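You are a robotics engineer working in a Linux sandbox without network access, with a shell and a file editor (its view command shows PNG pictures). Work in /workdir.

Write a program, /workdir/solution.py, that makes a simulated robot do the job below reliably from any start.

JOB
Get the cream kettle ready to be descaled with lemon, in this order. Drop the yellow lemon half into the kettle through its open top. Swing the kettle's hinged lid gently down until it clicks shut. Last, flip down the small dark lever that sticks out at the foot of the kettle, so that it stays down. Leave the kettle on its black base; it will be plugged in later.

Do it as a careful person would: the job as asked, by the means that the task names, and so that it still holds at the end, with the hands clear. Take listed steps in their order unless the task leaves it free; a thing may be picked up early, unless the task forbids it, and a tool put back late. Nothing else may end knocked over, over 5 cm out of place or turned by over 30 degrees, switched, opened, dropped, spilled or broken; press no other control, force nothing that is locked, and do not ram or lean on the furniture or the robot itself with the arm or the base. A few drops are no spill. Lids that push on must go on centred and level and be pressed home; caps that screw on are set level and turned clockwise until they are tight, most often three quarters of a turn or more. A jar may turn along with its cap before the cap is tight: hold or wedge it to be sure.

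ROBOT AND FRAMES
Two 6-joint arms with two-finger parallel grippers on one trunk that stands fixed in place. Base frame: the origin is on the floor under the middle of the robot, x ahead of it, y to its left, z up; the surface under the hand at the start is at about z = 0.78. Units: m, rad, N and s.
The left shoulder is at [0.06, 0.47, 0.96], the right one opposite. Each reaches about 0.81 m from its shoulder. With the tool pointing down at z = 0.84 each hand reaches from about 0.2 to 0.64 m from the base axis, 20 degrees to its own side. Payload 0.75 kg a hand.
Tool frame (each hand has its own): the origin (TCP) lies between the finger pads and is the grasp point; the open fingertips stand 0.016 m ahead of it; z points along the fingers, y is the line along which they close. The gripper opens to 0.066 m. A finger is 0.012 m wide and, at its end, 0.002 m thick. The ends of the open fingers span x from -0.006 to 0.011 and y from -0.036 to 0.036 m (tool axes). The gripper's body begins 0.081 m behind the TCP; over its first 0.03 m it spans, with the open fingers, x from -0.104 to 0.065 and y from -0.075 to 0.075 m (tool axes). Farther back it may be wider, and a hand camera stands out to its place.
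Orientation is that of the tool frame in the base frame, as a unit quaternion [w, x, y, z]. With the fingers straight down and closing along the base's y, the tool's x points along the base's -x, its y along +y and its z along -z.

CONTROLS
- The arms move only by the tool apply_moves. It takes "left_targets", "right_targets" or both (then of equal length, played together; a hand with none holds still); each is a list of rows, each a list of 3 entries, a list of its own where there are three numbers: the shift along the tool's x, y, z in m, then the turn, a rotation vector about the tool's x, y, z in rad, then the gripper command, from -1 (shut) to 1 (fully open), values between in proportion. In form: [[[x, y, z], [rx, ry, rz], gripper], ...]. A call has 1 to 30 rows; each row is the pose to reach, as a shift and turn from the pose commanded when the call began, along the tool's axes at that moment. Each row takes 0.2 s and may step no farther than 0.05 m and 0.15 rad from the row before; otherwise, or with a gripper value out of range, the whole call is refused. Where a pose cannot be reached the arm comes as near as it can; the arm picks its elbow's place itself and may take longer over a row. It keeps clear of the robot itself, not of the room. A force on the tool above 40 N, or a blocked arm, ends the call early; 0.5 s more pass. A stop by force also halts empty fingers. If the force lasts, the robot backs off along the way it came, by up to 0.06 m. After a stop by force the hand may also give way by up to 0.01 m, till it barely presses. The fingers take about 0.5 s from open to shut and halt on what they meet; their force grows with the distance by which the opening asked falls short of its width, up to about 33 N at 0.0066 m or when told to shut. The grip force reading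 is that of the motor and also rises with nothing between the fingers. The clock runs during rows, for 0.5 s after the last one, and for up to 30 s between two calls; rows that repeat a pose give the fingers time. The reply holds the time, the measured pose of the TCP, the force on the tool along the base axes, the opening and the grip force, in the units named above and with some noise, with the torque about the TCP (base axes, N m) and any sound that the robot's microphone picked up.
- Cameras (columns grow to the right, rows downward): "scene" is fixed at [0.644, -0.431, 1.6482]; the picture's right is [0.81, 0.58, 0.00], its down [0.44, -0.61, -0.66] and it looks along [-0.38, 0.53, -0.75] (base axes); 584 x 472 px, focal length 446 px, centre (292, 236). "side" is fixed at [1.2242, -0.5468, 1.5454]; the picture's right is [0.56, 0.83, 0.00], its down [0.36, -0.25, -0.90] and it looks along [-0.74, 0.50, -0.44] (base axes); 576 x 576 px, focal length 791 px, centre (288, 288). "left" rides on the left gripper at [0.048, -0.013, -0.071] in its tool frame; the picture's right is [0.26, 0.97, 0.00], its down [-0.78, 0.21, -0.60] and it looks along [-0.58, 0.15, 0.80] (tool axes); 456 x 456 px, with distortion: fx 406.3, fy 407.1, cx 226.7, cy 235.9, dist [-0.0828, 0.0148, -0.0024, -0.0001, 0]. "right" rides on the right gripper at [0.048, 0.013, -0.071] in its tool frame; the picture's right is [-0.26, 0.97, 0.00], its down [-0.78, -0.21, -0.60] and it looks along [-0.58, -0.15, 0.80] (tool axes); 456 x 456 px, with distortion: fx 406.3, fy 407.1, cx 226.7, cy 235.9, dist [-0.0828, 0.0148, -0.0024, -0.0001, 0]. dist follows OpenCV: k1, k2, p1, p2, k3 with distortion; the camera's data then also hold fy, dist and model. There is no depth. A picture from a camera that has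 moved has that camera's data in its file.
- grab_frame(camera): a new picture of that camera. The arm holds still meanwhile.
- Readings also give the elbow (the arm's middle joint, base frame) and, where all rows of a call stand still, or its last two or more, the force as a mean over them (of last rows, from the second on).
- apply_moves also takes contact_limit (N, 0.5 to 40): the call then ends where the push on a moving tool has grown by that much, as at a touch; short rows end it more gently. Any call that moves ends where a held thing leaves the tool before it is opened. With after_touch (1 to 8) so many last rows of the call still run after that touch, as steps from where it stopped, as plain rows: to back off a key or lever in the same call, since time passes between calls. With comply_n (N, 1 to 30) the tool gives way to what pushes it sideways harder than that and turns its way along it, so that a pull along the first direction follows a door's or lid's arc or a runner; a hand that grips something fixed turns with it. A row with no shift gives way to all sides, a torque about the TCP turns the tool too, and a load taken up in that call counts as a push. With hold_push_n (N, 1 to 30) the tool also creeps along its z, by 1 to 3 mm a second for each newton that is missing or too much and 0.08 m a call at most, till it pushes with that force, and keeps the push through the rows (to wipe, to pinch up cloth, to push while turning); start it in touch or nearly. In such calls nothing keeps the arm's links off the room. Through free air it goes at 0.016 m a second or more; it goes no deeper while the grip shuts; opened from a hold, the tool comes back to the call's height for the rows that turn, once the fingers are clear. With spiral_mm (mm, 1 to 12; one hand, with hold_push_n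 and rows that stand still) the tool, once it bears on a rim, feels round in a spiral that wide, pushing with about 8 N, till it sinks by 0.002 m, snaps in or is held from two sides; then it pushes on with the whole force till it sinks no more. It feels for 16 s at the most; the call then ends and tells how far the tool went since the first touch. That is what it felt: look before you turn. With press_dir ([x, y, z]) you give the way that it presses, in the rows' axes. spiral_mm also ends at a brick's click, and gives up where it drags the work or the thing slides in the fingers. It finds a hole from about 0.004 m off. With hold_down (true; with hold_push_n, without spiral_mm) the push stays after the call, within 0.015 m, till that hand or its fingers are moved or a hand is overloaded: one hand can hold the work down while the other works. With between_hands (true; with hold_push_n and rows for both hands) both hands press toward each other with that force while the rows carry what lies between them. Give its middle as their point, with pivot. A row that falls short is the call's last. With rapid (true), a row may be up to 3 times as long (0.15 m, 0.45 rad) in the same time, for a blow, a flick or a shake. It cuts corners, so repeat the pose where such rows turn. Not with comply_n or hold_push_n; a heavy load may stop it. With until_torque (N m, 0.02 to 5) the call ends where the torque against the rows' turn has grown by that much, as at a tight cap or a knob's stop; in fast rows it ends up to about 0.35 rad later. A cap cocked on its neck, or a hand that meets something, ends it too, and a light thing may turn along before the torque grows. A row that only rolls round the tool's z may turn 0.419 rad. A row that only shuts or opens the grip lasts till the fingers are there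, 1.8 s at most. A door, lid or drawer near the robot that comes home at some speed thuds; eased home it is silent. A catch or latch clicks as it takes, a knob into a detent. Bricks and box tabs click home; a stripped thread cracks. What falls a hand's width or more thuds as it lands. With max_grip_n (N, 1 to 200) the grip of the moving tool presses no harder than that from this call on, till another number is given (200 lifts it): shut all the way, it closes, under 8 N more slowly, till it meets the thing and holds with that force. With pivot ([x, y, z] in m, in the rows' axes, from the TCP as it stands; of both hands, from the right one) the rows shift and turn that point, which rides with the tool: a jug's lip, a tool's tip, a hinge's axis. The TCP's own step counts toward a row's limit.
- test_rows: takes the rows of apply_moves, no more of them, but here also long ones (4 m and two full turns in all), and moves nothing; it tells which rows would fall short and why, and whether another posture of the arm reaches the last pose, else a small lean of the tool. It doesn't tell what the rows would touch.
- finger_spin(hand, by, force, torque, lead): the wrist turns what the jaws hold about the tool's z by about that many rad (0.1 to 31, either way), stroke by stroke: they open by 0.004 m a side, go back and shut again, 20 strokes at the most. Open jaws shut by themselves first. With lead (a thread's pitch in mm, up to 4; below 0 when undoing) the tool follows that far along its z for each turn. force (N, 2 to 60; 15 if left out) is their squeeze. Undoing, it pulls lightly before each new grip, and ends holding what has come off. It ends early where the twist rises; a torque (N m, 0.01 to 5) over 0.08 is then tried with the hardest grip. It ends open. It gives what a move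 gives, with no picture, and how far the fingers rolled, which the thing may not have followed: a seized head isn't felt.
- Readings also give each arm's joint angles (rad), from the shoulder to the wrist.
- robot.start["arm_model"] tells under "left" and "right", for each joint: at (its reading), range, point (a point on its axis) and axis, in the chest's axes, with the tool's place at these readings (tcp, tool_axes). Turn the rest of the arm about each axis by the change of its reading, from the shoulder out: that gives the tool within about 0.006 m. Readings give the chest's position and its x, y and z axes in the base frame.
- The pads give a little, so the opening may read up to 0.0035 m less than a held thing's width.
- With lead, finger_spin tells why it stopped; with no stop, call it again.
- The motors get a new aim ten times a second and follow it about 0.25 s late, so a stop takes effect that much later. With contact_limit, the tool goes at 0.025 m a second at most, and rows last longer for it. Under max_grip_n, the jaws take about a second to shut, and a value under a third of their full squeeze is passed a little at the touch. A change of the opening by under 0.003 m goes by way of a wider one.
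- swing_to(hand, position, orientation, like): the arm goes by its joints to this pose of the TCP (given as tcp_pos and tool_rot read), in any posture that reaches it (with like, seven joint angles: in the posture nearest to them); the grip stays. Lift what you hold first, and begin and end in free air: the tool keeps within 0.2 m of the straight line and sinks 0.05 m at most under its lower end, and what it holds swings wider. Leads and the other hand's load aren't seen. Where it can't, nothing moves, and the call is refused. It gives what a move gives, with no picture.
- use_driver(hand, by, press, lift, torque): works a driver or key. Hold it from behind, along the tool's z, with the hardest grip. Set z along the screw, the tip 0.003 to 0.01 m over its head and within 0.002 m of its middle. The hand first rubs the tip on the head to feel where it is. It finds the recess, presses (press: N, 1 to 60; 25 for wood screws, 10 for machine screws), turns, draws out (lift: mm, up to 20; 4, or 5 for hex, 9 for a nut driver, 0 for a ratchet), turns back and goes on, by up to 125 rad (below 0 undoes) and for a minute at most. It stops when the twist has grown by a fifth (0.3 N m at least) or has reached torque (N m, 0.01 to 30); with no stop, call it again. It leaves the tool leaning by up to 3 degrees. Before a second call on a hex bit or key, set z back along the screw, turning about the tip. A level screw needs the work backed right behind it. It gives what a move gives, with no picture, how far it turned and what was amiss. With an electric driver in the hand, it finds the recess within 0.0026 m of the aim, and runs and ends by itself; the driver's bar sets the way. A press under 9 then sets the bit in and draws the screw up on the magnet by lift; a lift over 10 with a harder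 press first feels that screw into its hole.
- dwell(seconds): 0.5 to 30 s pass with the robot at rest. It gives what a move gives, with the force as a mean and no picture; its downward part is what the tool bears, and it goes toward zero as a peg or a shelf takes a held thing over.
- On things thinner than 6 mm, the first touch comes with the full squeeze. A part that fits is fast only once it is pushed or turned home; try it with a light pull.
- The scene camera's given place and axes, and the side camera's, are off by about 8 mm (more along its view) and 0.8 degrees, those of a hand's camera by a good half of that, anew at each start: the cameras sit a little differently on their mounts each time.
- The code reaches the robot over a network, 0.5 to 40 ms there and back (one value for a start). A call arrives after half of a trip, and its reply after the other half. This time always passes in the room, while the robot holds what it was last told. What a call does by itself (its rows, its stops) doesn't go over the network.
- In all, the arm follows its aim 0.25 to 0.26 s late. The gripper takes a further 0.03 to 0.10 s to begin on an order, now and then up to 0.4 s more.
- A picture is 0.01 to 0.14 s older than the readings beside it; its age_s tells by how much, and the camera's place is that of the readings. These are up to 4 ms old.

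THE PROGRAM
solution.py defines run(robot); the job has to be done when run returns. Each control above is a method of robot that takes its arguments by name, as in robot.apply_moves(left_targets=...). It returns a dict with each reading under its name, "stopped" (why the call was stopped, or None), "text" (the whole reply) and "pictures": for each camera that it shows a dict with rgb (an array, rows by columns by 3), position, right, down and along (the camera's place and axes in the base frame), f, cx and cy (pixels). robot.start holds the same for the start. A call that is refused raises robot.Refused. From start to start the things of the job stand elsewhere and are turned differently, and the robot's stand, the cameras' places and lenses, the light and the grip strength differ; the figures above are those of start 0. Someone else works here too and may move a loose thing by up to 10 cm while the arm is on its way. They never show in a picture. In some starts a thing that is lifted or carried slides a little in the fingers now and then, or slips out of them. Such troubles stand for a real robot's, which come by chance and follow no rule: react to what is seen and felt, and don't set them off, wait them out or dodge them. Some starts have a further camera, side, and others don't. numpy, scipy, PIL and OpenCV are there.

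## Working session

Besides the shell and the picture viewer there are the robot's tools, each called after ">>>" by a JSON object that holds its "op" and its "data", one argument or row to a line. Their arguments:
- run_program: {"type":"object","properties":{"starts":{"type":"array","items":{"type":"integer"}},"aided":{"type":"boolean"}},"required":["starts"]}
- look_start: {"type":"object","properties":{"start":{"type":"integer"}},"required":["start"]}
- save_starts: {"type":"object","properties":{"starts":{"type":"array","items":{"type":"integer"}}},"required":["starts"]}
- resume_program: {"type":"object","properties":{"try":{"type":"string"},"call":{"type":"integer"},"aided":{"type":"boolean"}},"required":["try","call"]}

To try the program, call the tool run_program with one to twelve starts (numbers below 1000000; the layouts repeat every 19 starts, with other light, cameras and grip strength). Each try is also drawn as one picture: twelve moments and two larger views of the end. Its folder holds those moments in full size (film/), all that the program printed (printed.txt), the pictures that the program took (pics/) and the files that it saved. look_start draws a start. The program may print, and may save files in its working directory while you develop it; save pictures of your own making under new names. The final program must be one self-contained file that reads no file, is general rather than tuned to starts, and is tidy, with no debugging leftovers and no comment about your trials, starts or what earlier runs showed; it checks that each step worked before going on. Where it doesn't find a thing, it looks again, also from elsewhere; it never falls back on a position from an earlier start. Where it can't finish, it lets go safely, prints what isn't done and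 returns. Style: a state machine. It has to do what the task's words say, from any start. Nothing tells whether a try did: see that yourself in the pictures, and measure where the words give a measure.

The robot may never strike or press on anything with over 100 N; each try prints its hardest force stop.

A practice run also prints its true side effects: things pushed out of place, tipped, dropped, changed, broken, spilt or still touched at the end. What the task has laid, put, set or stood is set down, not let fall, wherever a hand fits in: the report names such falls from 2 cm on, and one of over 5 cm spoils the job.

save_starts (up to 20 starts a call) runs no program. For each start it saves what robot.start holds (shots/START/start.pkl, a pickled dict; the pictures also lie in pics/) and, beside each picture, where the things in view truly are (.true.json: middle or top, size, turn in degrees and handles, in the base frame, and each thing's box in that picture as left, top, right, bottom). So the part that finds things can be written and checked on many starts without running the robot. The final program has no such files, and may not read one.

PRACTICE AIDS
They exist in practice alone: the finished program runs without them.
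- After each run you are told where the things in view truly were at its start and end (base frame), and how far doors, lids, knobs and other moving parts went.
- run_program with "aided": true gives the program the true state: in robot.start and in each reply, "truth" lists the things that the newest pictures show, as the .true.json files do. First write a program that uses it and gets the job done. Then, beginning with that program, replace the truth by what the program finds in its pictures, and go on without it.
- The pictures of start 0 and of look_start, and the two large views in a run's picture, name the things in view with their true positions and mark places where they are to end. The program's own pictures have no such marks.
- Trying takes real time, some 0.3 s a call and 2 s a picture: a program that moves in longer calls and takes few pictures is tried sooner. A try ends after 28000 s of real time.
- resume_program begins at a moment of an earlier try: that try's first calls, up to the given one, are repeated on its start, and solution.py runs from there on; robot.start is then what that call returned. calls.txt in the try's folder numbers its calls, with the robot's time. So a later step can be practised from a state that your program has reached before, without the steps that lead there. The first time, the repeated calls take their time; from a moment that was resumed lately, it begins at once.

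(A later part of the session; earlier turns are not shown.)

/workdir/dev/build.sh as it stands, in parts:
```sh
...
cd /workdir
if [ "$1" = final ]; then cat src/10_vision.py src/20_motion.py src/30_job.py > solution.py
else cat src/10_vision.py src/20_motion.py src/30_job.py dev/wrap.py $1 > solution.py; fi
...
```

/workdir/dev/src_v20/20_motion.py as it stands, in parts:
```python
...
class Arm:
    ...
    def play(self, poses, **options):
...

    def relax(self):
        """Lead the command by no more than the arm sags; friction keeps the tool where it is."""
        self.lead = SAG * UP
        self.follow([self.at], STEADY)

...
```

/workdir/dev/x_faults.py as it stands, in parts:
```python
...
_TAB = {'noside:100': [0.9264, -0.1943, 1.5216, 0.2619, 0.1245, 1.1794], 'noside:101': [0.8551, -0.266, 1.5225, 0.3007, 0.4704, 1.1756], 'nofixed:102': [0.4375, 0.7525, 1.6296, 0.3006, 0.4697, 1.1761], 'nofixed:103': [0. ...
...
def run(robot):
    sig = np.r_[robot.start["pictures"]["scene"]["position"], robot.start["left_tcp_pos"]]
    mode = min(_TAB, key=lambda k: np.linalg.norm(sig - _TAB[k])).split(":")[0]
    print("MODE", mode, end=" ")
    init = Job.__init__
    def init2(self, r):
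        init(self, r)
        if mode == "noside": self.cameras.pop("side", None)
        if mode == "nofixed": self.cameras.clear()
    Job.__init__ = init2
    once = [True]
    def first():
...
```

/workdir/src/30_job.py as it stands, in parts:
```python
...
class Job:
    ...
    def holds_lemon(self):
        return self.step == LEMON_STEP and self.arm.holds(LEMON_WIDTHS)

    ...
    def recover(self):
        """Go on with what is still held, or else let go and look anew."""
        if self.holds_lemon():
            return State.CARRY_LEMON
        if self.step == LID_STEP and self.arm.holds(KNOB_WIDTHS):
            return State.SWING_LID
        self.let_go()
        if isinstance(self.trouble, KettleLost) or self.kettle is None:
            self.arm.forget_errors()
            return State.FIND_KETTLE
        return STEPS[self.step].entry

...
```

View /workdir/runs/021_start316/film.png

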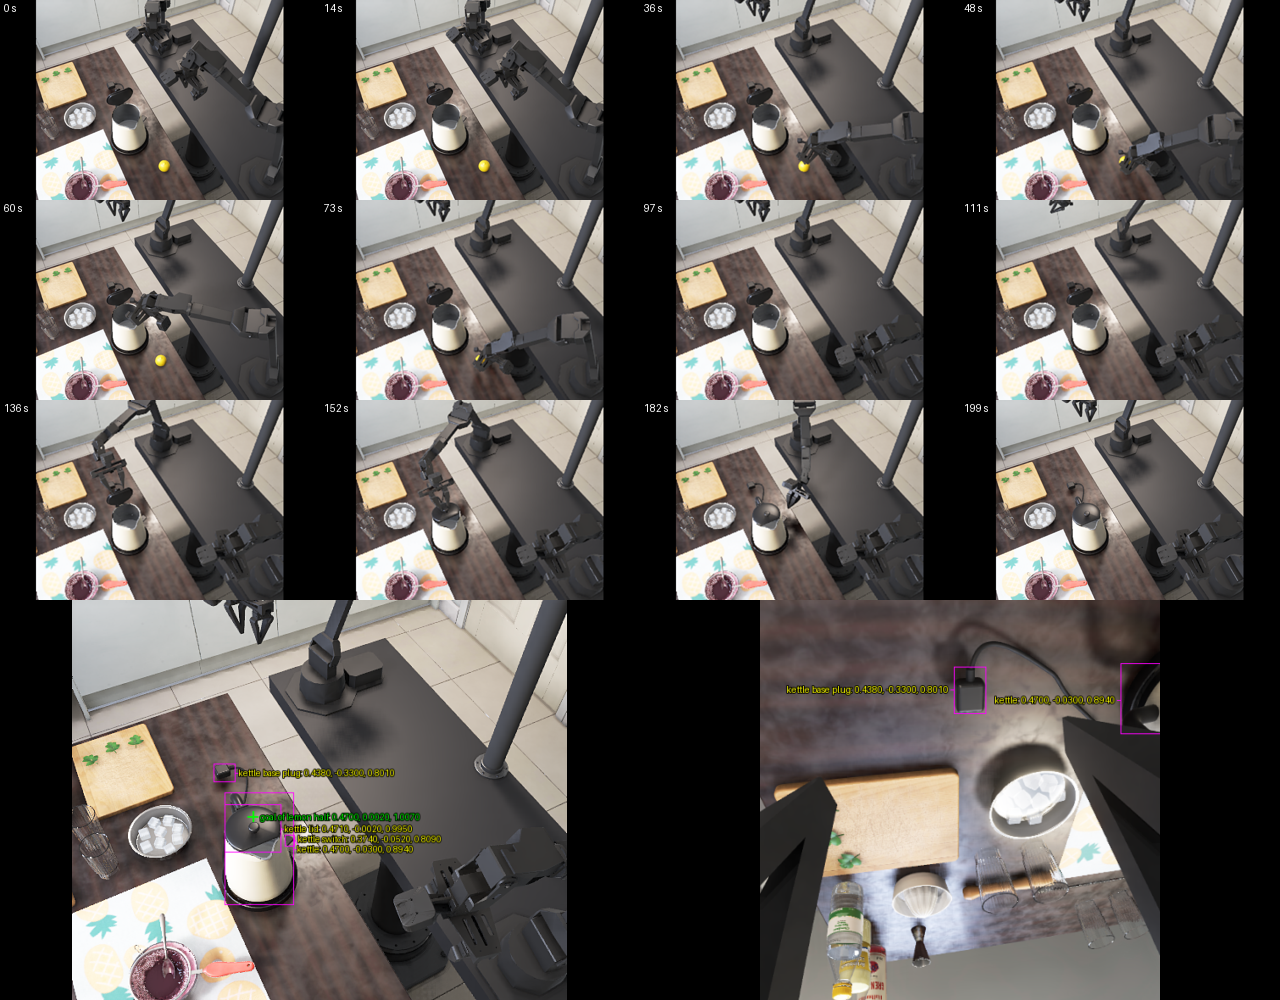

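```bash
cd /workdir && python - <<'EOF'
p='src/20_motion.py'
s=open(p).read()
a='''    def relax(self):
'''
b='''    def pause(self):
        """Hold still, so that fingers that have lost their hold have time to shut."""
        self.play([self.command] * 5)

    def relax(self):
'''
assert s.count(a)==1
open(p,'w').write(s.replace(a,b))
p='src/30_job.py'
s=open(p).read()
a='''look anew."""
        if self.holds_lemon():
'''
b='''look anew."""
        self.arm.pause()
        if self.holds_lemon():
'''
assert s.count(a)==1
open(p,'w').write(s.replace(a,b))
EOF
python dev/mkfaults.py 105=middrop0.5 110=knobslip5 109=giveup >/dev/null; python - <<'EOF'
s=open('/workdir/dev/x_faults.py').read()
s=s.replace('''    print("MODE", mode, end=" ")''','''    if min(np.linalg.norm(sig - v) for v in _TAB.values()) > 0.003: mode = "none"
    print("MODE", mode, end=" ")''')
open('/workdir/dev/x_faults.py','w').write(s)
EOF
dev/build.sh dev/x_faults.py
```

```text
1403 solution.py
```

>>> {"op": "run_program", "data": {
  "starts": [316,225,207,105,110,109],
  "aided": true
}}

```text
start 316: the program ran to its end; ended at 291 s after 178 calls; force stops 0; side effects: none; picture: runs/022_start316/film.png
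truly, at the start (base frame, m): lemon half middle [0.388, 0.199, 0.797], turned -44.0 degrees; kettle middle [0.47, -0.031, 0.894], turned -90.0 degrees; kettle lid middle [0.471, -0.053, 1.052], turned to 81.8 degrees (shut 0.0, open 82.0); kettle switch middle [0.373, -0.056, 0.818], turned to 0.0 degrees (shut 0.0, open 14.0); kettle base cord middle [0.451, -0.201, 0.789]
truly, at the end (base frame, m): lemon half middle [0.49, -0.021, 0.826], turned -108.0 degrees; kettle middle [0.47, -0.031, 0.894], turned -92.0 degrees; kettle lid middle [0.471, -0.003, 0.995], turned to -0.0 degrees (shut 0.0, open 82.0); kettle switch middle [0.373, -0.05, 0.809], turned to 14.0 degrees (shut 0.0, open 14.0); kettle base plug middle [0.438, -0.33, 0.801], turned -90.0 degrees
truly, parts that move: kettle lid turns from 0 (shut) to 82 (open) degrees: 81.8 at the start, -0 to 82 on the way, -0 at the end; kettle switch turns from 0 (shut) to 14 (open) degrees: 0 at the start, 0 to 14 on the way, 14 at the end; right table drawer slides from 0 (shut) to 320 (open) mm: 0 at the start, 0 to 0 on the way, 0 at the end
MODE none CARRY_LEMON: the left arm stopped: stopped in row 14 (left hand): the held thing left the tool; the commanded pose is now the measured one
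maxF 23.4 find_kettle find_lemon reach_lemon grasp_lemon reach_lemon grasp_lemon carry_lemon recover find_lemon reach_lemon grasp_lemon carry_lemon drop_lemon check_lemon check_lid grasp_knob grasp_knob grasp_knob grasp_knob swing_lid check_lid [LEVER]

start 225: the program ran to its end; ended at 165 s after 99 calls; force stops 0; side effects: none; picture: runs/022_start225/film.png
truly, at the start (base frame, m): lemon half middle [0.454, 0.151, 0.797], turned -174.0 degrees; kettle middle [0.42, -0.081, 0.894], turned -90.0 degrees; kettle lid middle [0.421, -0.103, 1.052], turned to 81.8 degrees (shut 0.0, open 82.0); kettle switch middle [0.323, -0.106, 0.818], turned to 0.0 degrees (shut 0.0, open 14.0); kettle base middle [0.42, -0.05, 0.791], turned -90.0 degrees; kettle base cord middle [0.401, -0.251, 0.789]
truly, at the end (base frame, m): lemon half middle [0.426, -0.072, 0.827], turned 163.0 degrees; kettle middle [0.418, -0.079, 0.894], turned -92.0 degrees; kettle lid middle [0.42, -0.051, 0.995], turned to -0.0 degrees (shut 0.0, open 82.0); kettle switch middle [0.322, -0.1, 0.809], turned to 14.0 degrees (shut 0.0, open 14.0); kettle base plug middle [0.388, -0.38, 0.801], turned -90.0 degrees; kettle base cord middle [0.401, -0.251, 0.789]
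truly, parts that move: kettle lid turns from 0 (shut) to 82 (open) degrees: 81.8 at the start, -0 to 82 on the way, -0 at the end; kettle switch turns from 0 (shut) to 14 (open) degrees: 0 at the start, 0 to 14 on the way, 14 at the end; right table drawer slides from 0 (shut) to 320 (open) mm: 0 at the start, 0 to 0 on the way, 0 at the end
MODE none maxF 22.1 [LEMON] [LID] [LEVER]

start 207: the program ran to its end; ended at 162 s after 97 calls; force stops 0; side effects: none; picture: runs/022_start207/film.png
truly, at the start (base frame, m): lemon half middle [0.355, 0.241, 0.797], turned -49.0 degrees; kettle middle [0.42, -0.082, 0.894], turned -90.0 degrees; kettle lid middle [0.421, -0.103, 1.052], turned to 81.8 degrees (shut 0.0, open 82.0); kettle switch middle [0.323, -0.106, 0.818], turned to 0.0 degrees (shut 0.0, open 14.0); kettle base middle [0.42, -0.05, 0.791], turned -90.0 degrees; kettle base cord middle [0.401, -0.251, 0.789]
truly, at the end (base frame, m): lemon half middle [0.433, -0.075, 0.827], turned -62.0 degrees; kettle middle [0.417, -0.08, 0.894], turned -92.0 degrees; kettle lid middle [0.419, -0.052, 0.995], turned to -0.0 degrees (shut 0.0, open 82.0); kettle switch middle [0.321, -0.099, 0.809], turned to 14.0 degrees (shut 0.0, open 14.0); kettle base plug middle [0.388, -0.38, 0.801], turned -90.0 degrees; kettle base cord middle [0.401, -0.251, 0.789]; black grape middle [0.56, 0.491, 0.791], turned 67.0 degrees; black grape middle [0.565, 0.464, 0.79], turned -174.0 degrees; black grape middle [0.574, 0.44, 0.791], turned -83.0 degrees
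truly, parts that move: kettle lid turns from 0 (shut) to 82 (open) degrees: 81.8 at the start, -0 to 82 on the way, -0 at the end; kettle switch turns from 0 (shut) to 14 (open) degrees: 0 at the start, 0 to 14 on the way, 14 at the end; right table drawer slides from 0 (shut) to 320 (open) mm: 0 at the start, 0 to 0 on the way, 0 at the end
MODE none maxF 23.3 [LEMON] [LID] [LEVER]

start 105: the program ran to its end; ended at 197 s after 120 calls; force stops 0; side effects: none; picture: runs/022_start105/film.png
truly, at the start (base frame, m): lemon half middle [0.469, 0.21, 0.797], turned -79.0 degrees; kettle middle [0.52, -0.031, 0.894], turned -90.0 degrees; kettle lid middle [0.521, -0.053, 1.052], turned to 81.8 degrees (shut 0.0, open 82.0); kettle switch middle [0.423, -0.056, 0.818], turned to 0.0 degrees (shut 0.0, open 14.0)
truly, at the end (base frame, m): lemon half middle [0.547, -0.019, 0.827], turned -68.0 degrees; kettle middle [0.519, -0.03, 0.894], turned -90.0 degrees; kettle lid middle [0.52, -0.002, 0.995], turned to -0.0 degrees (shut 0.0, open 82.0); kettle switch middle [0.424, -0.054, 0.809], turned to 14.0 degrees (shut 0.0, open 14.0); kettle base plug middle [0.488, -0.33, 0.801], turned -90.0 degrees
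truly, parts that move: kettle lid turns from 0 (shut) to 82 (open) degrees: 81.8 at the start, -0 to 82 on the way, -0 at the end; kettle switch turns from 0 (shut) to 14 (open) degrees: 0 at the start, 0 to 14 on the way, 14 at the end; right table drawer slides from 0 (shut) to 320 (open) mm: 0 at the start, 0 to 0 on the way, 0 at the end
MODE middrop0.5 CARRY_LEMON: injected drop
maxF 25.5 find_kettle find_lemon reach_lemon grasp_lemon recover find_lemon reach_lemon grasp_lemon carry_lemon drop_lemon check_lemon [LID] [LEVER]

start 110: the program ran to its end; ended at 149 s after 86 calls; force stops 0; side effects: none; picture: runs/022_start110/film.png
truly, at the start (base frame, m): lemon half middle [0.357, 0.13, 0.797], turned -33.0 degrees; kettle middle [0.42, -0.131, 0.894], turned -90.0 degrees; kettle lid middle [0.421, -0.153, 1.052], turned to 81.8 degrees (shut 0.0, open 82.0); kettle switch middle [0.323, -0.156, 0.818], turned to 0.0 degrees (shut 0.0, open 14.0); kettle base cord middle [0.401, -0.301, 0.789]; kettle base plug middle [0.388, -0.43, 0.801], turned -90.0 degrees; kettle base middle [0.42, -0.1, 0.791], turned -90.0 degrees; honey jar middle [0.57, 0.77, 1.378], turned 0.0 degrees
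truly, at the end (base frame, m): lemon half middle [0.434, -0.136, 0.827], turned -33.0 degrees; kettle middle [0.415, -0.128, 0.894], turned -93.0 degrees; kettle lid middle [0.417, -0.1, 0.995], turned to -0.0 degrees (shut 0.0, open 82.0); kettle switch middle [0.319, -0.147, 0.809], turned to 14.0 degrees (shut 0.0, open 14.0); kettle base plug middle [0.388, -0.43, 0.801], turned -90.0 degrees; kettle base cord middle [0.401, -0.301, 0.789]; black grape middle [0.56, 0.441, 0.791], turned 67.0 degrees; black grape middle [0.565, 0.414, 0.79], turned -174.0 degrees; black grape middle [0.574, 0.39, 0.791], turned -83.0 degrees; black grape middle [0.578, 0.457, 0.79], turned 144.0 degrees; ice cube middle [0.553, -0.317, 0.792], turned 148.0 degrees
truly, parts that move: kettle lid turns from 0 (shut) to 82 (open) degrees: 81.8 at the start, -0 to 82 on the way, -0 at the end; kettle switch turns from 0 (shut) to 14 (open) degrees: 0 at the start, 0 to 14 on the way, 14 at the end
MODE knobslip5 SWING_LID: injected slip
maxF 29.3 [LEMON] check_lid grasp_knob swing_lid recover check_lid [LEVER]

start 109: the program ran to its end; ended at 78 s after 46 calls; force stops 0; side effects: none; picture: runs/022_start109/film.png
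truly, at the start (base frame, m): lemon half middle [0.397, 0.173, 0.797], turned -149.0 degrees; kettle middle [0.47, -0.081, 0.894], turned -90.0 degrees; kettle lid middle [0.471, -0.103, 1.052], turned to 81.8 degrees (shut 0.0, open 82.0); kettle switch middle [0.373, -0.106, 0.818], turned to 0.0 degrees (shut 0.0, open 14.0); ribbed glass middle [0.4, 0.82, 1.388], turned -90.0 degrees; ribbed glass middle [0.5, 0.82, 1.388], turned -90.0 degrees
truly, at the end (base frame, m): lemon half middle [0.397, 0.171, 0.797], turned -149.0 degrees; kettle middle [0.47, -0.081, 0.894], turned -90.0 degrees; kettle lid middle [0.471, -0.103, 1.052], turned to 81.8 degrees (shut 0.0, open 82.0); kettle switch middle [0.373, -0.106, 0.818], turned to 0.0 degrees (shut 0.0, open 14.0); kettle base plug middle [0.438, -0.38, 0.801], turned -90.0 degrees; kettle base cord middle [0.451, -0.251, 0.789]
truly, parts that move: kettle lid turns from 0 (shut) to 82 (open) degrees: 81.8 at the start, 81.8 to 81.8 on the way, 81.8 at the end; kettle switch turns from 0 (shut) to 14 (open) degrees: 0 at the start, 0 to 0 on the way, 0 at the end
MODE giveup CARRY_LEMON: the hand can't get over the kettle
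CARRY_LEMON: the hand can't get over the kettle
CARRY_LEMON: the hand can't get over the kettle
CARRY_LEMON: the hand can't get over the kettle
CARRY_LEMON: the hand can't get over the kettle
CARRY_LEMON: the hand can't get over the kettle
CARRY_LEMON: the hand can't get over the kettle
CARRY_LEMON: the hand can't get over the kettle
CARRY_LEMON: the hand can't get over the kettle
CARRY_LEMON: the hand can't get over the kettle
Not done: the lemon is not in the kettle.
Not done: the lid is not shut.
Not done: the lever is not down.
maxF 16.6 find_kettle find_lemon reach_lemon grasp_lemon carry_lemon recover carry_lemon recover carry_lemon recover carry_lemon recover carry_lemon recover carry_lemon recover carry_lemon recover carry_lemon recover carry_lemon recover carry_lemon recover finish
```

```bash
cd /workdir; cat dev/build.sh; dev/build.sh final; wc solution.py; ls runs | tail -20
```

```text
#!/bin/sh
cd /workdir
if [ "$1" = final ]; then cat src/10_vision.py src/20_motion.py src/30_job.py > solution.py
else cat src/10_vision.py src/20_motion.py src/30_job.py dev/wrap.py $1 > solution.py; fi
python -m py_compile solution.py && wc -l solution.py
1272 solution.py
 1272  6307 58235 solution.py
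020_start314
020_start315
021_start316
021_start317
021_start318
021_start319
021_start320
021_start321
021_start322
021_start33358
021_start480011
021_start5003
021_start71234
021_start902177
022_start105
022_start109
022_start110
022_start207
022_start225
022_start316
```

```bash
cd /workdir; cat src/30_job.py
```

```text
# ----------------------------------------------------------------------- job

class State(Enum):
    FIND_KETTLE = auto()
    FIND_LEMON = auto()
    REACH_LEMON = auto()
    GRASP_LEMON = auto()
    CARRY_LEMON = auto()
    DROP_LEMON = auto()
    CHECK_LEMON = auto()
    CHECK_LID = auto()
    GRASP_KNOB = auto()
    SWING_LID = auto()
    CHECK_LEVER = auto()
    PRESS_LEVER = auto()
    RECOVER = auto()
    FINISH = auto()


Step = namedtuple("Step", "entry undone")

STEPS = (Step(State.FIND_LEMON, "the lemon is not in the kettle"),
         Step(State.CHECK_LID, "the lid is not shut"),
         Step(State.CHECK_LEVER, "the lever is not down"))
LEMON_STEP, LID_STEP, LEVER_STEP = range(len(STEPS))
MOST_VISITS = 10

# Points in the tool frame, grip forces in N, and the openings that a held thing gives.
FINGERTIPS = np.array([0.0035, 0, 0.016])
LEMON_HOVER, LEMON_NEAR = np.array([-0.045, 0, 0.125]), np.array([-0.012, 0, 0.052])
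KNOB_PINCH, KNOB_NEAR, KNOB_FAR = (np.array([0.003, 0, 0.007 + gap]) for gap in (0, 0.016, 0.04))
PRESS_POINT = np.array([0.0084, 0, 0.016])
LEMON_GRIP, LEMON_WIDTHS = 14, (0.02, 0.06)
KNOB_GRIP, KNOB_WIDTHS = 5, (0.015, 0.028)
KNOB_OPENING, KNOB_TOLERANCE = 0.046, 0.0028
TIP_HEIGHT = 0.004


class Job:
    """The state machine. Each state is a method that gives the next state."""

    def __init__(self, robot):
        self.robot = robot
        self.arms = [Arm(robot, "left"), Arm(robot, "right")]
        self.cameras = {name: View(picture).camera for name, picture in robot.start["pictures"].items()
                        if name not in ("left", "right")}
        self.kettle = self.lemon = self.picked_at = self.trouble = None
        self.empty_places = []
        self.dropped_in = False
        self.step = LEMON_STEP
        self.visits = Counter()

    def run(self):
        state = State.FIND_KETTLE
        while state is not State.FINISH and self.visits[state] < MOST_VISITS:
            self.visits[state] += 1
            try:
                state = getattr(self, state.name.lower())()
            except (Setback, self.robot.Refused) as trouble:
                print(f"{state.name}: {trouble}")
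                self.trouble, state = trouble, State.RECOVER
        self.finish()

    def next_step(self):
        self.step += 1
        for arm in self.arms:
            arm.clicks = 0
        return STEPS[self.step].entry if self.step < len(STEPS) else State.FINISH

    # Looking, and choosing an arm

    def fixed_views(self):
        return {name: (View(self.robot.grab_frame(camera=name)["pictures"][name]), camera)
                for name, camera in self.cameras.items()}

    def surveys(self):
        """Ever more views of the counter: as things are, with the arms aside, then from the hands."""
        yield self.fixed_views()
        for arm in self.arms:
            arm.park(self.kettle)
        yield self.fixed_views()
        for arm, place in itertools.product(self.arms, ((0.2, 35), (0.3, 60), (0.4, 45), (0.36, 15))):
            self.engage(arm).travel(arm.lookout(*place), self.kettle)
            yield {arm.side: arm.look()}

    def engage(self, arm):
        """Make this the working arm, and park the other."""
        for other in self.arms:
            if other is not arm:
                other.park(self.kettle)
        self.arm = arm
        return arm

    def assign(self, routes_for, near, kettle, with_fingers=True):
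        """The arm nearest to a point that can follow one of routes_for(arm), and that route."""
        for arm in sorted(self.arms, key=lambda arm: np.linalg.norm(arm.shoulder - near)):
            route = arm.choose(routes_for(arm), kettle, with_fingers=with_fingers)
            if route is not None:
                return self.engage(arm), route
        raise Setback("neither hand can get there")

    def overlooks(self, arm, rolled):
        """Stances in which the hand's camera shows the whole kettle, from a new angle after each setback."""
        foot = self.kettle.foot
        for swerve in np.roll((0, 8, -8), self.visits[State.RECOVER]):
            azimuth = arm.bearing_to(foot) + swerve
            if rolled:
                yield [shifted(stance(foot, azimuth, 62, -150 * arm.outward), 0.36, 0.18)]
            else:
                yield [shifted(stance(foot, azimuth, 15), 0.34, 0.23)]

    def overlook(self, rolled, without=()):
        """Have the working arm measure its errors from a view of the whole kettle."""
        arm = self.arm
        if not arm.mount_known:
            arm.find_mount(self.kettle)
        route = arm.choose(self.overlooks(arm, rolled), self.kettle)
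        if route is None:
            raise Setback(f"the {arm.side} hand can't get a view of the kettle")
        arm.travel(route[0], self.kettle)
        return arm.sight(self.kettle, 0.016, 2.8, without)

    def find_kettle(self):
        """Find the kettle, and bring the fixed cameras into line with each other on it."""
        angles = (self.kettle.lid, self.kettle.lever) if self.kettle else (LID_OPEN, 0.0)
        for views in self.surveys():
            fits = {name: search_kettle(*seen, *angles) for name, seen in views.items()}
            frames = {name: frame for name, (frame, quality) in fits.items() if quality > GOOD_FIT}
            if frames:
                best = frames[max(frames, key=lambda name: fits[name][1])]
                frames = {name: frame for name, frame in frames.items() if np.abs(frame - best).max() < 0.1}
                mean = np.mean(list(frames.values()), axis=0)
                self.kettle = Kettle(pose(turn("z", bearing(mean[:3, 0])), mean[:3, 3]), *angles)
                for name in frames.keys() & self.cameras.keys():
                    self.cameras[name] = self.kettle.frame @ inverse(frames[name]) @ self.cameras[name]
                return STEPS[self.step].entry
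        print("The kettle is nowhere in sight.")
        return State.FINISH

    # The lemon

    def lemons_outside(self, view, camera):
        """What may be the lemon, but for places that two close looks have shown to be empty."""
        return [(foot, blob) for foot, blob in find_lemons(view, camera)
                if not self.kettle.in_line_with_mouth(view, camera, blob)
                and sum(np.linalg.norm(foot - place) < 0.02 for place in self.empty_places) < 2]

    def find_lemon(self):
        """Look for the lemon on the counter. If it is gone after a grasp, it may be in the kettle."""
        for views in self.surveys():
            found = [foot for seen in views.values() for foot, _ in self.lemons_outside(*seen)]
            if found:
                self.lemon = min(found, key=lambda foot: np.linalg.norm(foot - self.kettle.foot))
                return State.REACH_LEMON
        if self.dropped_in:
            return self.next_step()
        if self.picked_at is not None and self.visits[State.CHECK_LEMON] < 2:
            return State.CHECK_LEMON
        print("The lemon is nowhere in sight.")
        return State.FINISH

    def at_lemon(self, angles, held_at):
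        return stance(self.lemon + TIP_HEIGHT * UP, *angles, held_at)

    def grasps(self, arm):
        """Routes down to the lemon. With the hand rolled over, its camera looks straight down on it."""
        for roll, tilt, swerve in itertools.product((-180, 0), (20, 32, 45), (-20, -35, -55, -75, 0, 25, 50)):
            angles = arm.bearing_to(self.lemon) + swerve * arm.outward, tilt, roll * arm.outward
            yield [self.at_lemon(angles, held_at) for held_at in (LEMON_HOVER, LEMON_NEAR, FINGERTIPS)]

    def spot_lemon(self):
        """Correct the lemon's place from the hand's view. Gives by how much, or None if it isn't seen."""
        view, camera = self.arm.look()
        found = self.lemons_outside(view, camera)
        if not found:
            self.empty_places.append(self.lemon)
            return None
        foot, blob = found[0]
        if blob.whole:
            foot = fit_lemon(view, camera, foot, blob)
        rise = np.clip(0.7 * (foot[2] - COUNTER_Z), -0.006, 0.007)
        before, self.lemon, self.dropped_in = self.lemon, np.r_[foot[:2], COUNTER_Z + rise], False
        return np.linalg.norm((self.lemon - before)[:2])

    def reach_lemon(self):
        """Bring a hand over the lemon, following it if it has been moved."""
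        spout_side = self.kettle.foot + 0.2 * heading(self.kettle.facing)
        sighted = None
        for _ in range(4):
            arm, route = self.assign(self.grasps, spout_side, self.kettle)
            if arm is not sighted:
                self.overlook(rolled=route[0][5] != 0)
                sighted = arm
            arm.travel(route[0], self.kettle)
            change = self.spot_lemon()
            if change is None:
                break
            if change < 0.025:
                return State.GRASP_LEMON
        return State.FIND_LEMON

    def grasp_lemon(self):
        """Look once more from close by, then grasp the lemon and lift it."""
        arm = self.arm
        angles = arm.at[3:]
        arm.follow([self.at_lemon(angles, LEMON_NEAR)], STEADY)
        change = self.spot_lemon()
        if change is None or change > 0.015:
            arm.withdraw(0.08, 0.02)
            return State.FIND_LEMON if change is None else State.REACH_LEMON
        self.picked_at = self.at_lemon(angles, FINGERTIPS)
        arm.creep_to(shifted(self.picked_at, up=0.022), 0.004)
        arm.creep_to(self.picked_at, 0.004)
        arm.relax()
        arm.grip(0, LEMON_GRIP)
        if not arm.holds(LEMON_WIDTHS):
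            raise Setback("the fingers missed the lemon")
        arm.withdraw(0.05, 0.0)
        return State.CARRY_LEMON

    def drops(self):
        """Routes that bring the fingertips just over the kettle's open top, clear of its lid."""
        arm, kettle = self.arm, self.kettle
        point = kettle.mouth + 0.006 * heading(kettle.facing)
        for height, tilt, swerve in itertools.product((0.03, 0.045), (42, 50, 58, 66, 74), (-12, -20, 0)):
            azimuth = arm.bearing_to(point) + swerve * arm.outward
            over = stance(point + height * UP, azimuth, tilt, self.picked_at[5], FINGERTIPS)
            yield [shifted(over, 0.04, 0.13), shifted(over, 0.015, 0.03), over]

    def carry_lemon(self):
        """Bring the lemon over the kettle's open top."""
        arm = self.arm
        route = arm.choose(self.drops(), self.kettle)
        if route is None:
            raise Setback("the hand can't get over the kettle")
        arm.travel(route[0], self.kettle, STEADY)
        arm.step_to(route[0], 0.4)
        arm.follow(route[1:], STEADY)
        arm.creep_to(route[-1], 0.005)
        return State.DROP_LEMON

    def drop_lemon(self):
        """Let the lemon go, noting whether it hung over the opening."""
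        arm = self.arm
        if not arm.holds(LEMON_WIDTHS):
            raise Setback("the lemon has left the fingers")
        view, camera = arm.look()
        self.dropped_in = any(self.kettle.in_line_with_mouth(view, camera, blob) for blob in view.yellow_blobs())
        arm.grip(FULL_OPENING)
        return State.CHECK_LEMON

    def peeks(self, arm):
        """Stances in which the hand's camera looks down into the kettle."""
        for back, up, tilt in ((0.04, 0.12, 50), (0.055, 0.125, 58), (0.068, 0.13, 64)):
            azimuth = arm.bearing_to(self.kettle.foot) - 12 * arm.outward
            at = stance(self.kettle.mouth, azimuth, tilt, -175 * arm.outward, arm.mount[:3, 3])
            yield [shifted(at, up, back)]

    def check_lemon(self):
        """Go on only if the lemon shows inside the kettle."""
        arm = self.arm
        route = arm.choose(self.peeks(arm), self.kettle)
        if route is not None:
            arm.travel(route[0], self.kettle, STEADY)
            if self.kettle.shows_lemon(*arm.sight(self.kettle, 0.008, 2, least=FAIR_FIT)):
                return self.next_step()
        return State.FIND_LEMON

    # The lid

    def at_knob(self, angle, angles, held_at=KNOB_PINCH):
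        return stance(self.kettle.knob(angle), *angles, held_at)

    def swings(self, arm):
        """Routes along the knob's arc, with the fingers closing along the hinge, or nearly."""
        for swerve, tilt in ((0, 55), (6, 55), (6, 60), (12, 60), (18, 60), (-8, 55), (-16, 55)):
            angles = self.kettle.facing + swerve * arm.outward, tilt, 0
            yield [self.at_knob(angle, angles) for angle in np.linspace(self.kettle.lid, 0, 5)]

    def assign_lid(self):
        behind = self.kettle.foot - 0.2 * heading(self.kettle.facing)
        return self.assign(self.swings, behind, Kettle(self.kettle.frame, lid=0), with_fingers=False)

    def check_lid(self):
        """Go on only if the lid has been swung down and is seen to be shut."""
        kettle = self.kettle
        arm, _ = self.assign_lid()
        if not self.visits[State.GRASP_KNOB]:
            self.overlook(rolled=False)
            return State.GRASP_KNOB
        seen = self.overlook(rolled=False, without=(LID, KNOB))
        angles = [*range(12), *range(12, 80, 2), LID_OPEN]
        kettle.lid, _ = kettle.likeliest(*seen, (LID, KNOB), [(angle, kettle.lever) for angle in angles])
        if kettle.lid > LID_OPEN - 5:
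            kettle.lid = LID_OPEN
        if kettle.lid <= 4 and (arm.clicks or self.visits[State.SWING_LID] > 1):
            kettle.lid = 0.0
            return self.next_step()
        return State.GRASP_KNOB

    def grasp_knob(self):
        """Pinch the lid's knob lightly, so that it can turn between the fingertips."""
        kettle = self.kettle
        arm, route = self.assign_lid()
        angles = route[0][3:]
        arm.travel(shifted(route[0], 0.025, 0.15), kettle)
        arm.sight(kettle, 0.012, 2.8)
        arm.follow([self.at_knob(kettle.lid, angles, KNOB_FAR)], STEADY)
        arm.sight(kettle, 0.005, 0.7)
        arm.grip(KNOB_OPENING)
        arm.creep_to(self.at_knob(kettle.lid, angles, KNOB_NEAR), 0.003)
        arm.sight(kettle, 0.003, 0.4)
        arm.creep_to(route[0])
        arm.relax()
        arm.grip(0, KNOB_GRIP)
        if not arm.holds(KNOB_WIDTHS):
            raise Setback("the fingers missed the knob")
        # Too shallow a pinch loses the knob, and too deep a one jams the fingertips on the lid.
        across, _, along = apply(inverse(arm.tool), kettle.knob(kettle.lid)) - KNOB_PINCH
        if np.hypot(across, along) > KNOB_TOLERANCE and self.visits[State.GRASP_KNOB] < 4:
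            self.let_go()
            return State.GRASP_KNOB
        return State.SWING_LID

    def swing_lid(self):
        """Lead the knob slowly along its arc till the lid clicks."""
        arm, kettle = self.arm, self.kettle
        pinch = apply(arm.tool, KNOB_PINCH)
        angle = min(range(int(LID_OPEN) + 1), key=lambda angle: np.linalg.norm(kettle.knob(angle) - pinch))
        arm.at = np.r_[arm.tool[:3, 3], arm.at[3:]]
        offset = arm.at[:3] - kettle.knob(angle)
        arm.clicks = 0
        while angle > -7 and arm.holds(KNOB_WIDTHS) and not (arm.clicks and angle < 10):
            angle -= 6 if angle > 12 else 2
            arm.step_to(stance(kettle.knob(angle) + offset, *arm.at[3:]))
        kettle.lid = 0.0
        arm.relax()
        self.let_go()
        return State.CHECK_LID

    # The lever

    def presses(self, arm):
        """Routes from a stance that shows the lever to one with the fingertips on it."""
        inward = self.kettle.facing + LEVER_BEARING - 180
        for swerve, tilt in itertools.product((0, -15, 15, -30, 30), (45, 55)):
            press = stance(self.kettle.paddle(0), inward + swerve, tilt, 0, PRESS_POINT)
            yield [shifted(press, 0.06, 0.09), shifted(press, 0.03, 0.045), press]

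    def check_lever(self):
        """Go on only if the lever has been pressed and is seen to stay down."""
        kettle = self.kettle
        arm, route = self.assign(self.presses, kettle.paddle(0), kettle, with_fingers=False)
        arm.travel(route[0], kettle)
        seen = arm.sight(kettle, 0.012, 2.8, without=(LEVER,))
        up_or_down = [(kettle.lid, angle) for angle in (*range(-1, 4), *range(10, 17))]
        is_down = kettle.likeliest(*seen, (LEVER,), up_or_down)[1] > LEVER_DOWN / 2
        kettle.lever = LEVER_DOWN if is_down else 0.0
        if is_down and (arm.clicks or self.visits[State.PRESS_LEVER] > 1):
            return self.next_step()
        return State.PRESS_LEVER

    def press_lever(self):
        """Press the lever down with the shut fingertips, a little at a time, till it clicks."""
        kettle = self.kettle
        arm, (_, near, press) = self.assign(self.presses, kettle.paddle(0), kettle, with_fingers=False)
        arm.follow([near], STEADY)
        arm.sight(kettle, 0.005, 1)
        arm.grip(0, KNOB_GRIP)
        arm.clicks = 0
        arm.follow([shifted(press, 0.02, 0.005)], STEADY)
        arm.creep_to(shifted(press, up=0.008), 0.002)
        for depth in np.arange(0, 0.025, 0.003):
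            if arm.clicks:
                break
            arm.step_to(shifted(press, up=-depth), share=np.array([0.5, 0.5, 0]))
        arm.withdraw(0.05, 0.01)
        arm.grip(FULL_OPENING)
        return State.CHECK_LEVER

    # Setbacks and the end

    def holds_lemon(self):
        return self.step == LEMON_STEP and self.arm.holds(LEMON_WIDTHS)

    def let_go(self):
        """Open the working hand and draw it away from what it was at."""
        arm = self.arm
        if self.step < LEVER_STEP:
            arm.grip(KNOB_OPENING if self.step == LID_STEP else FULL_OPENING)
        if arm.at[2] < TRAVEL_Z - 0.03:
            arm.withdraw(0.05, 0.05 * np.sin(np.radians(arm.at[4])))
        arm.grip(FULL_OPENING)

    def recover(self):
        """Go on with what is still held, or else let go and look anew."""
        self.arm.pause()
        if self.holds_lemon():
            return State.CARRY_LEMON
        if self.step == LID_STEP and self.arm.holds(KNOB_WIDTHS):
            return State.SWING_LID
        self.let_go()
        if isinstance(self.trouble, KettleLost) or self.kettle is None:
            self.arm.forget_errors()
            return State.FIND_KETTLE
        return STEPS[self.step].entry

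    def put_lemon_back(self):
        self.arm.travel(shifted(self.picked_at, up=0.06), self.kettle, STEADY)
        self.arm.creep_to(self.picked_at, 0.004)

    def finish(self):
        """Empty and park the hands, and tell what is left undone."""
        try:
            if self.holds_lemon():
                self.put_lemon_back()
            if self.arm.opening < FULL_OPENING:
                self.let_go()
            for arm in self.arms:
                arm.park(self.kettle)
        except (Setback, self.robot.Refused) as trouble:
            print(f"The hands are not parked: {trouble}")
        for step in STEPS[self.step:]:
            print(f"Not done: {step.undone}.")


def run(robot):
    Job(robot).run()
```

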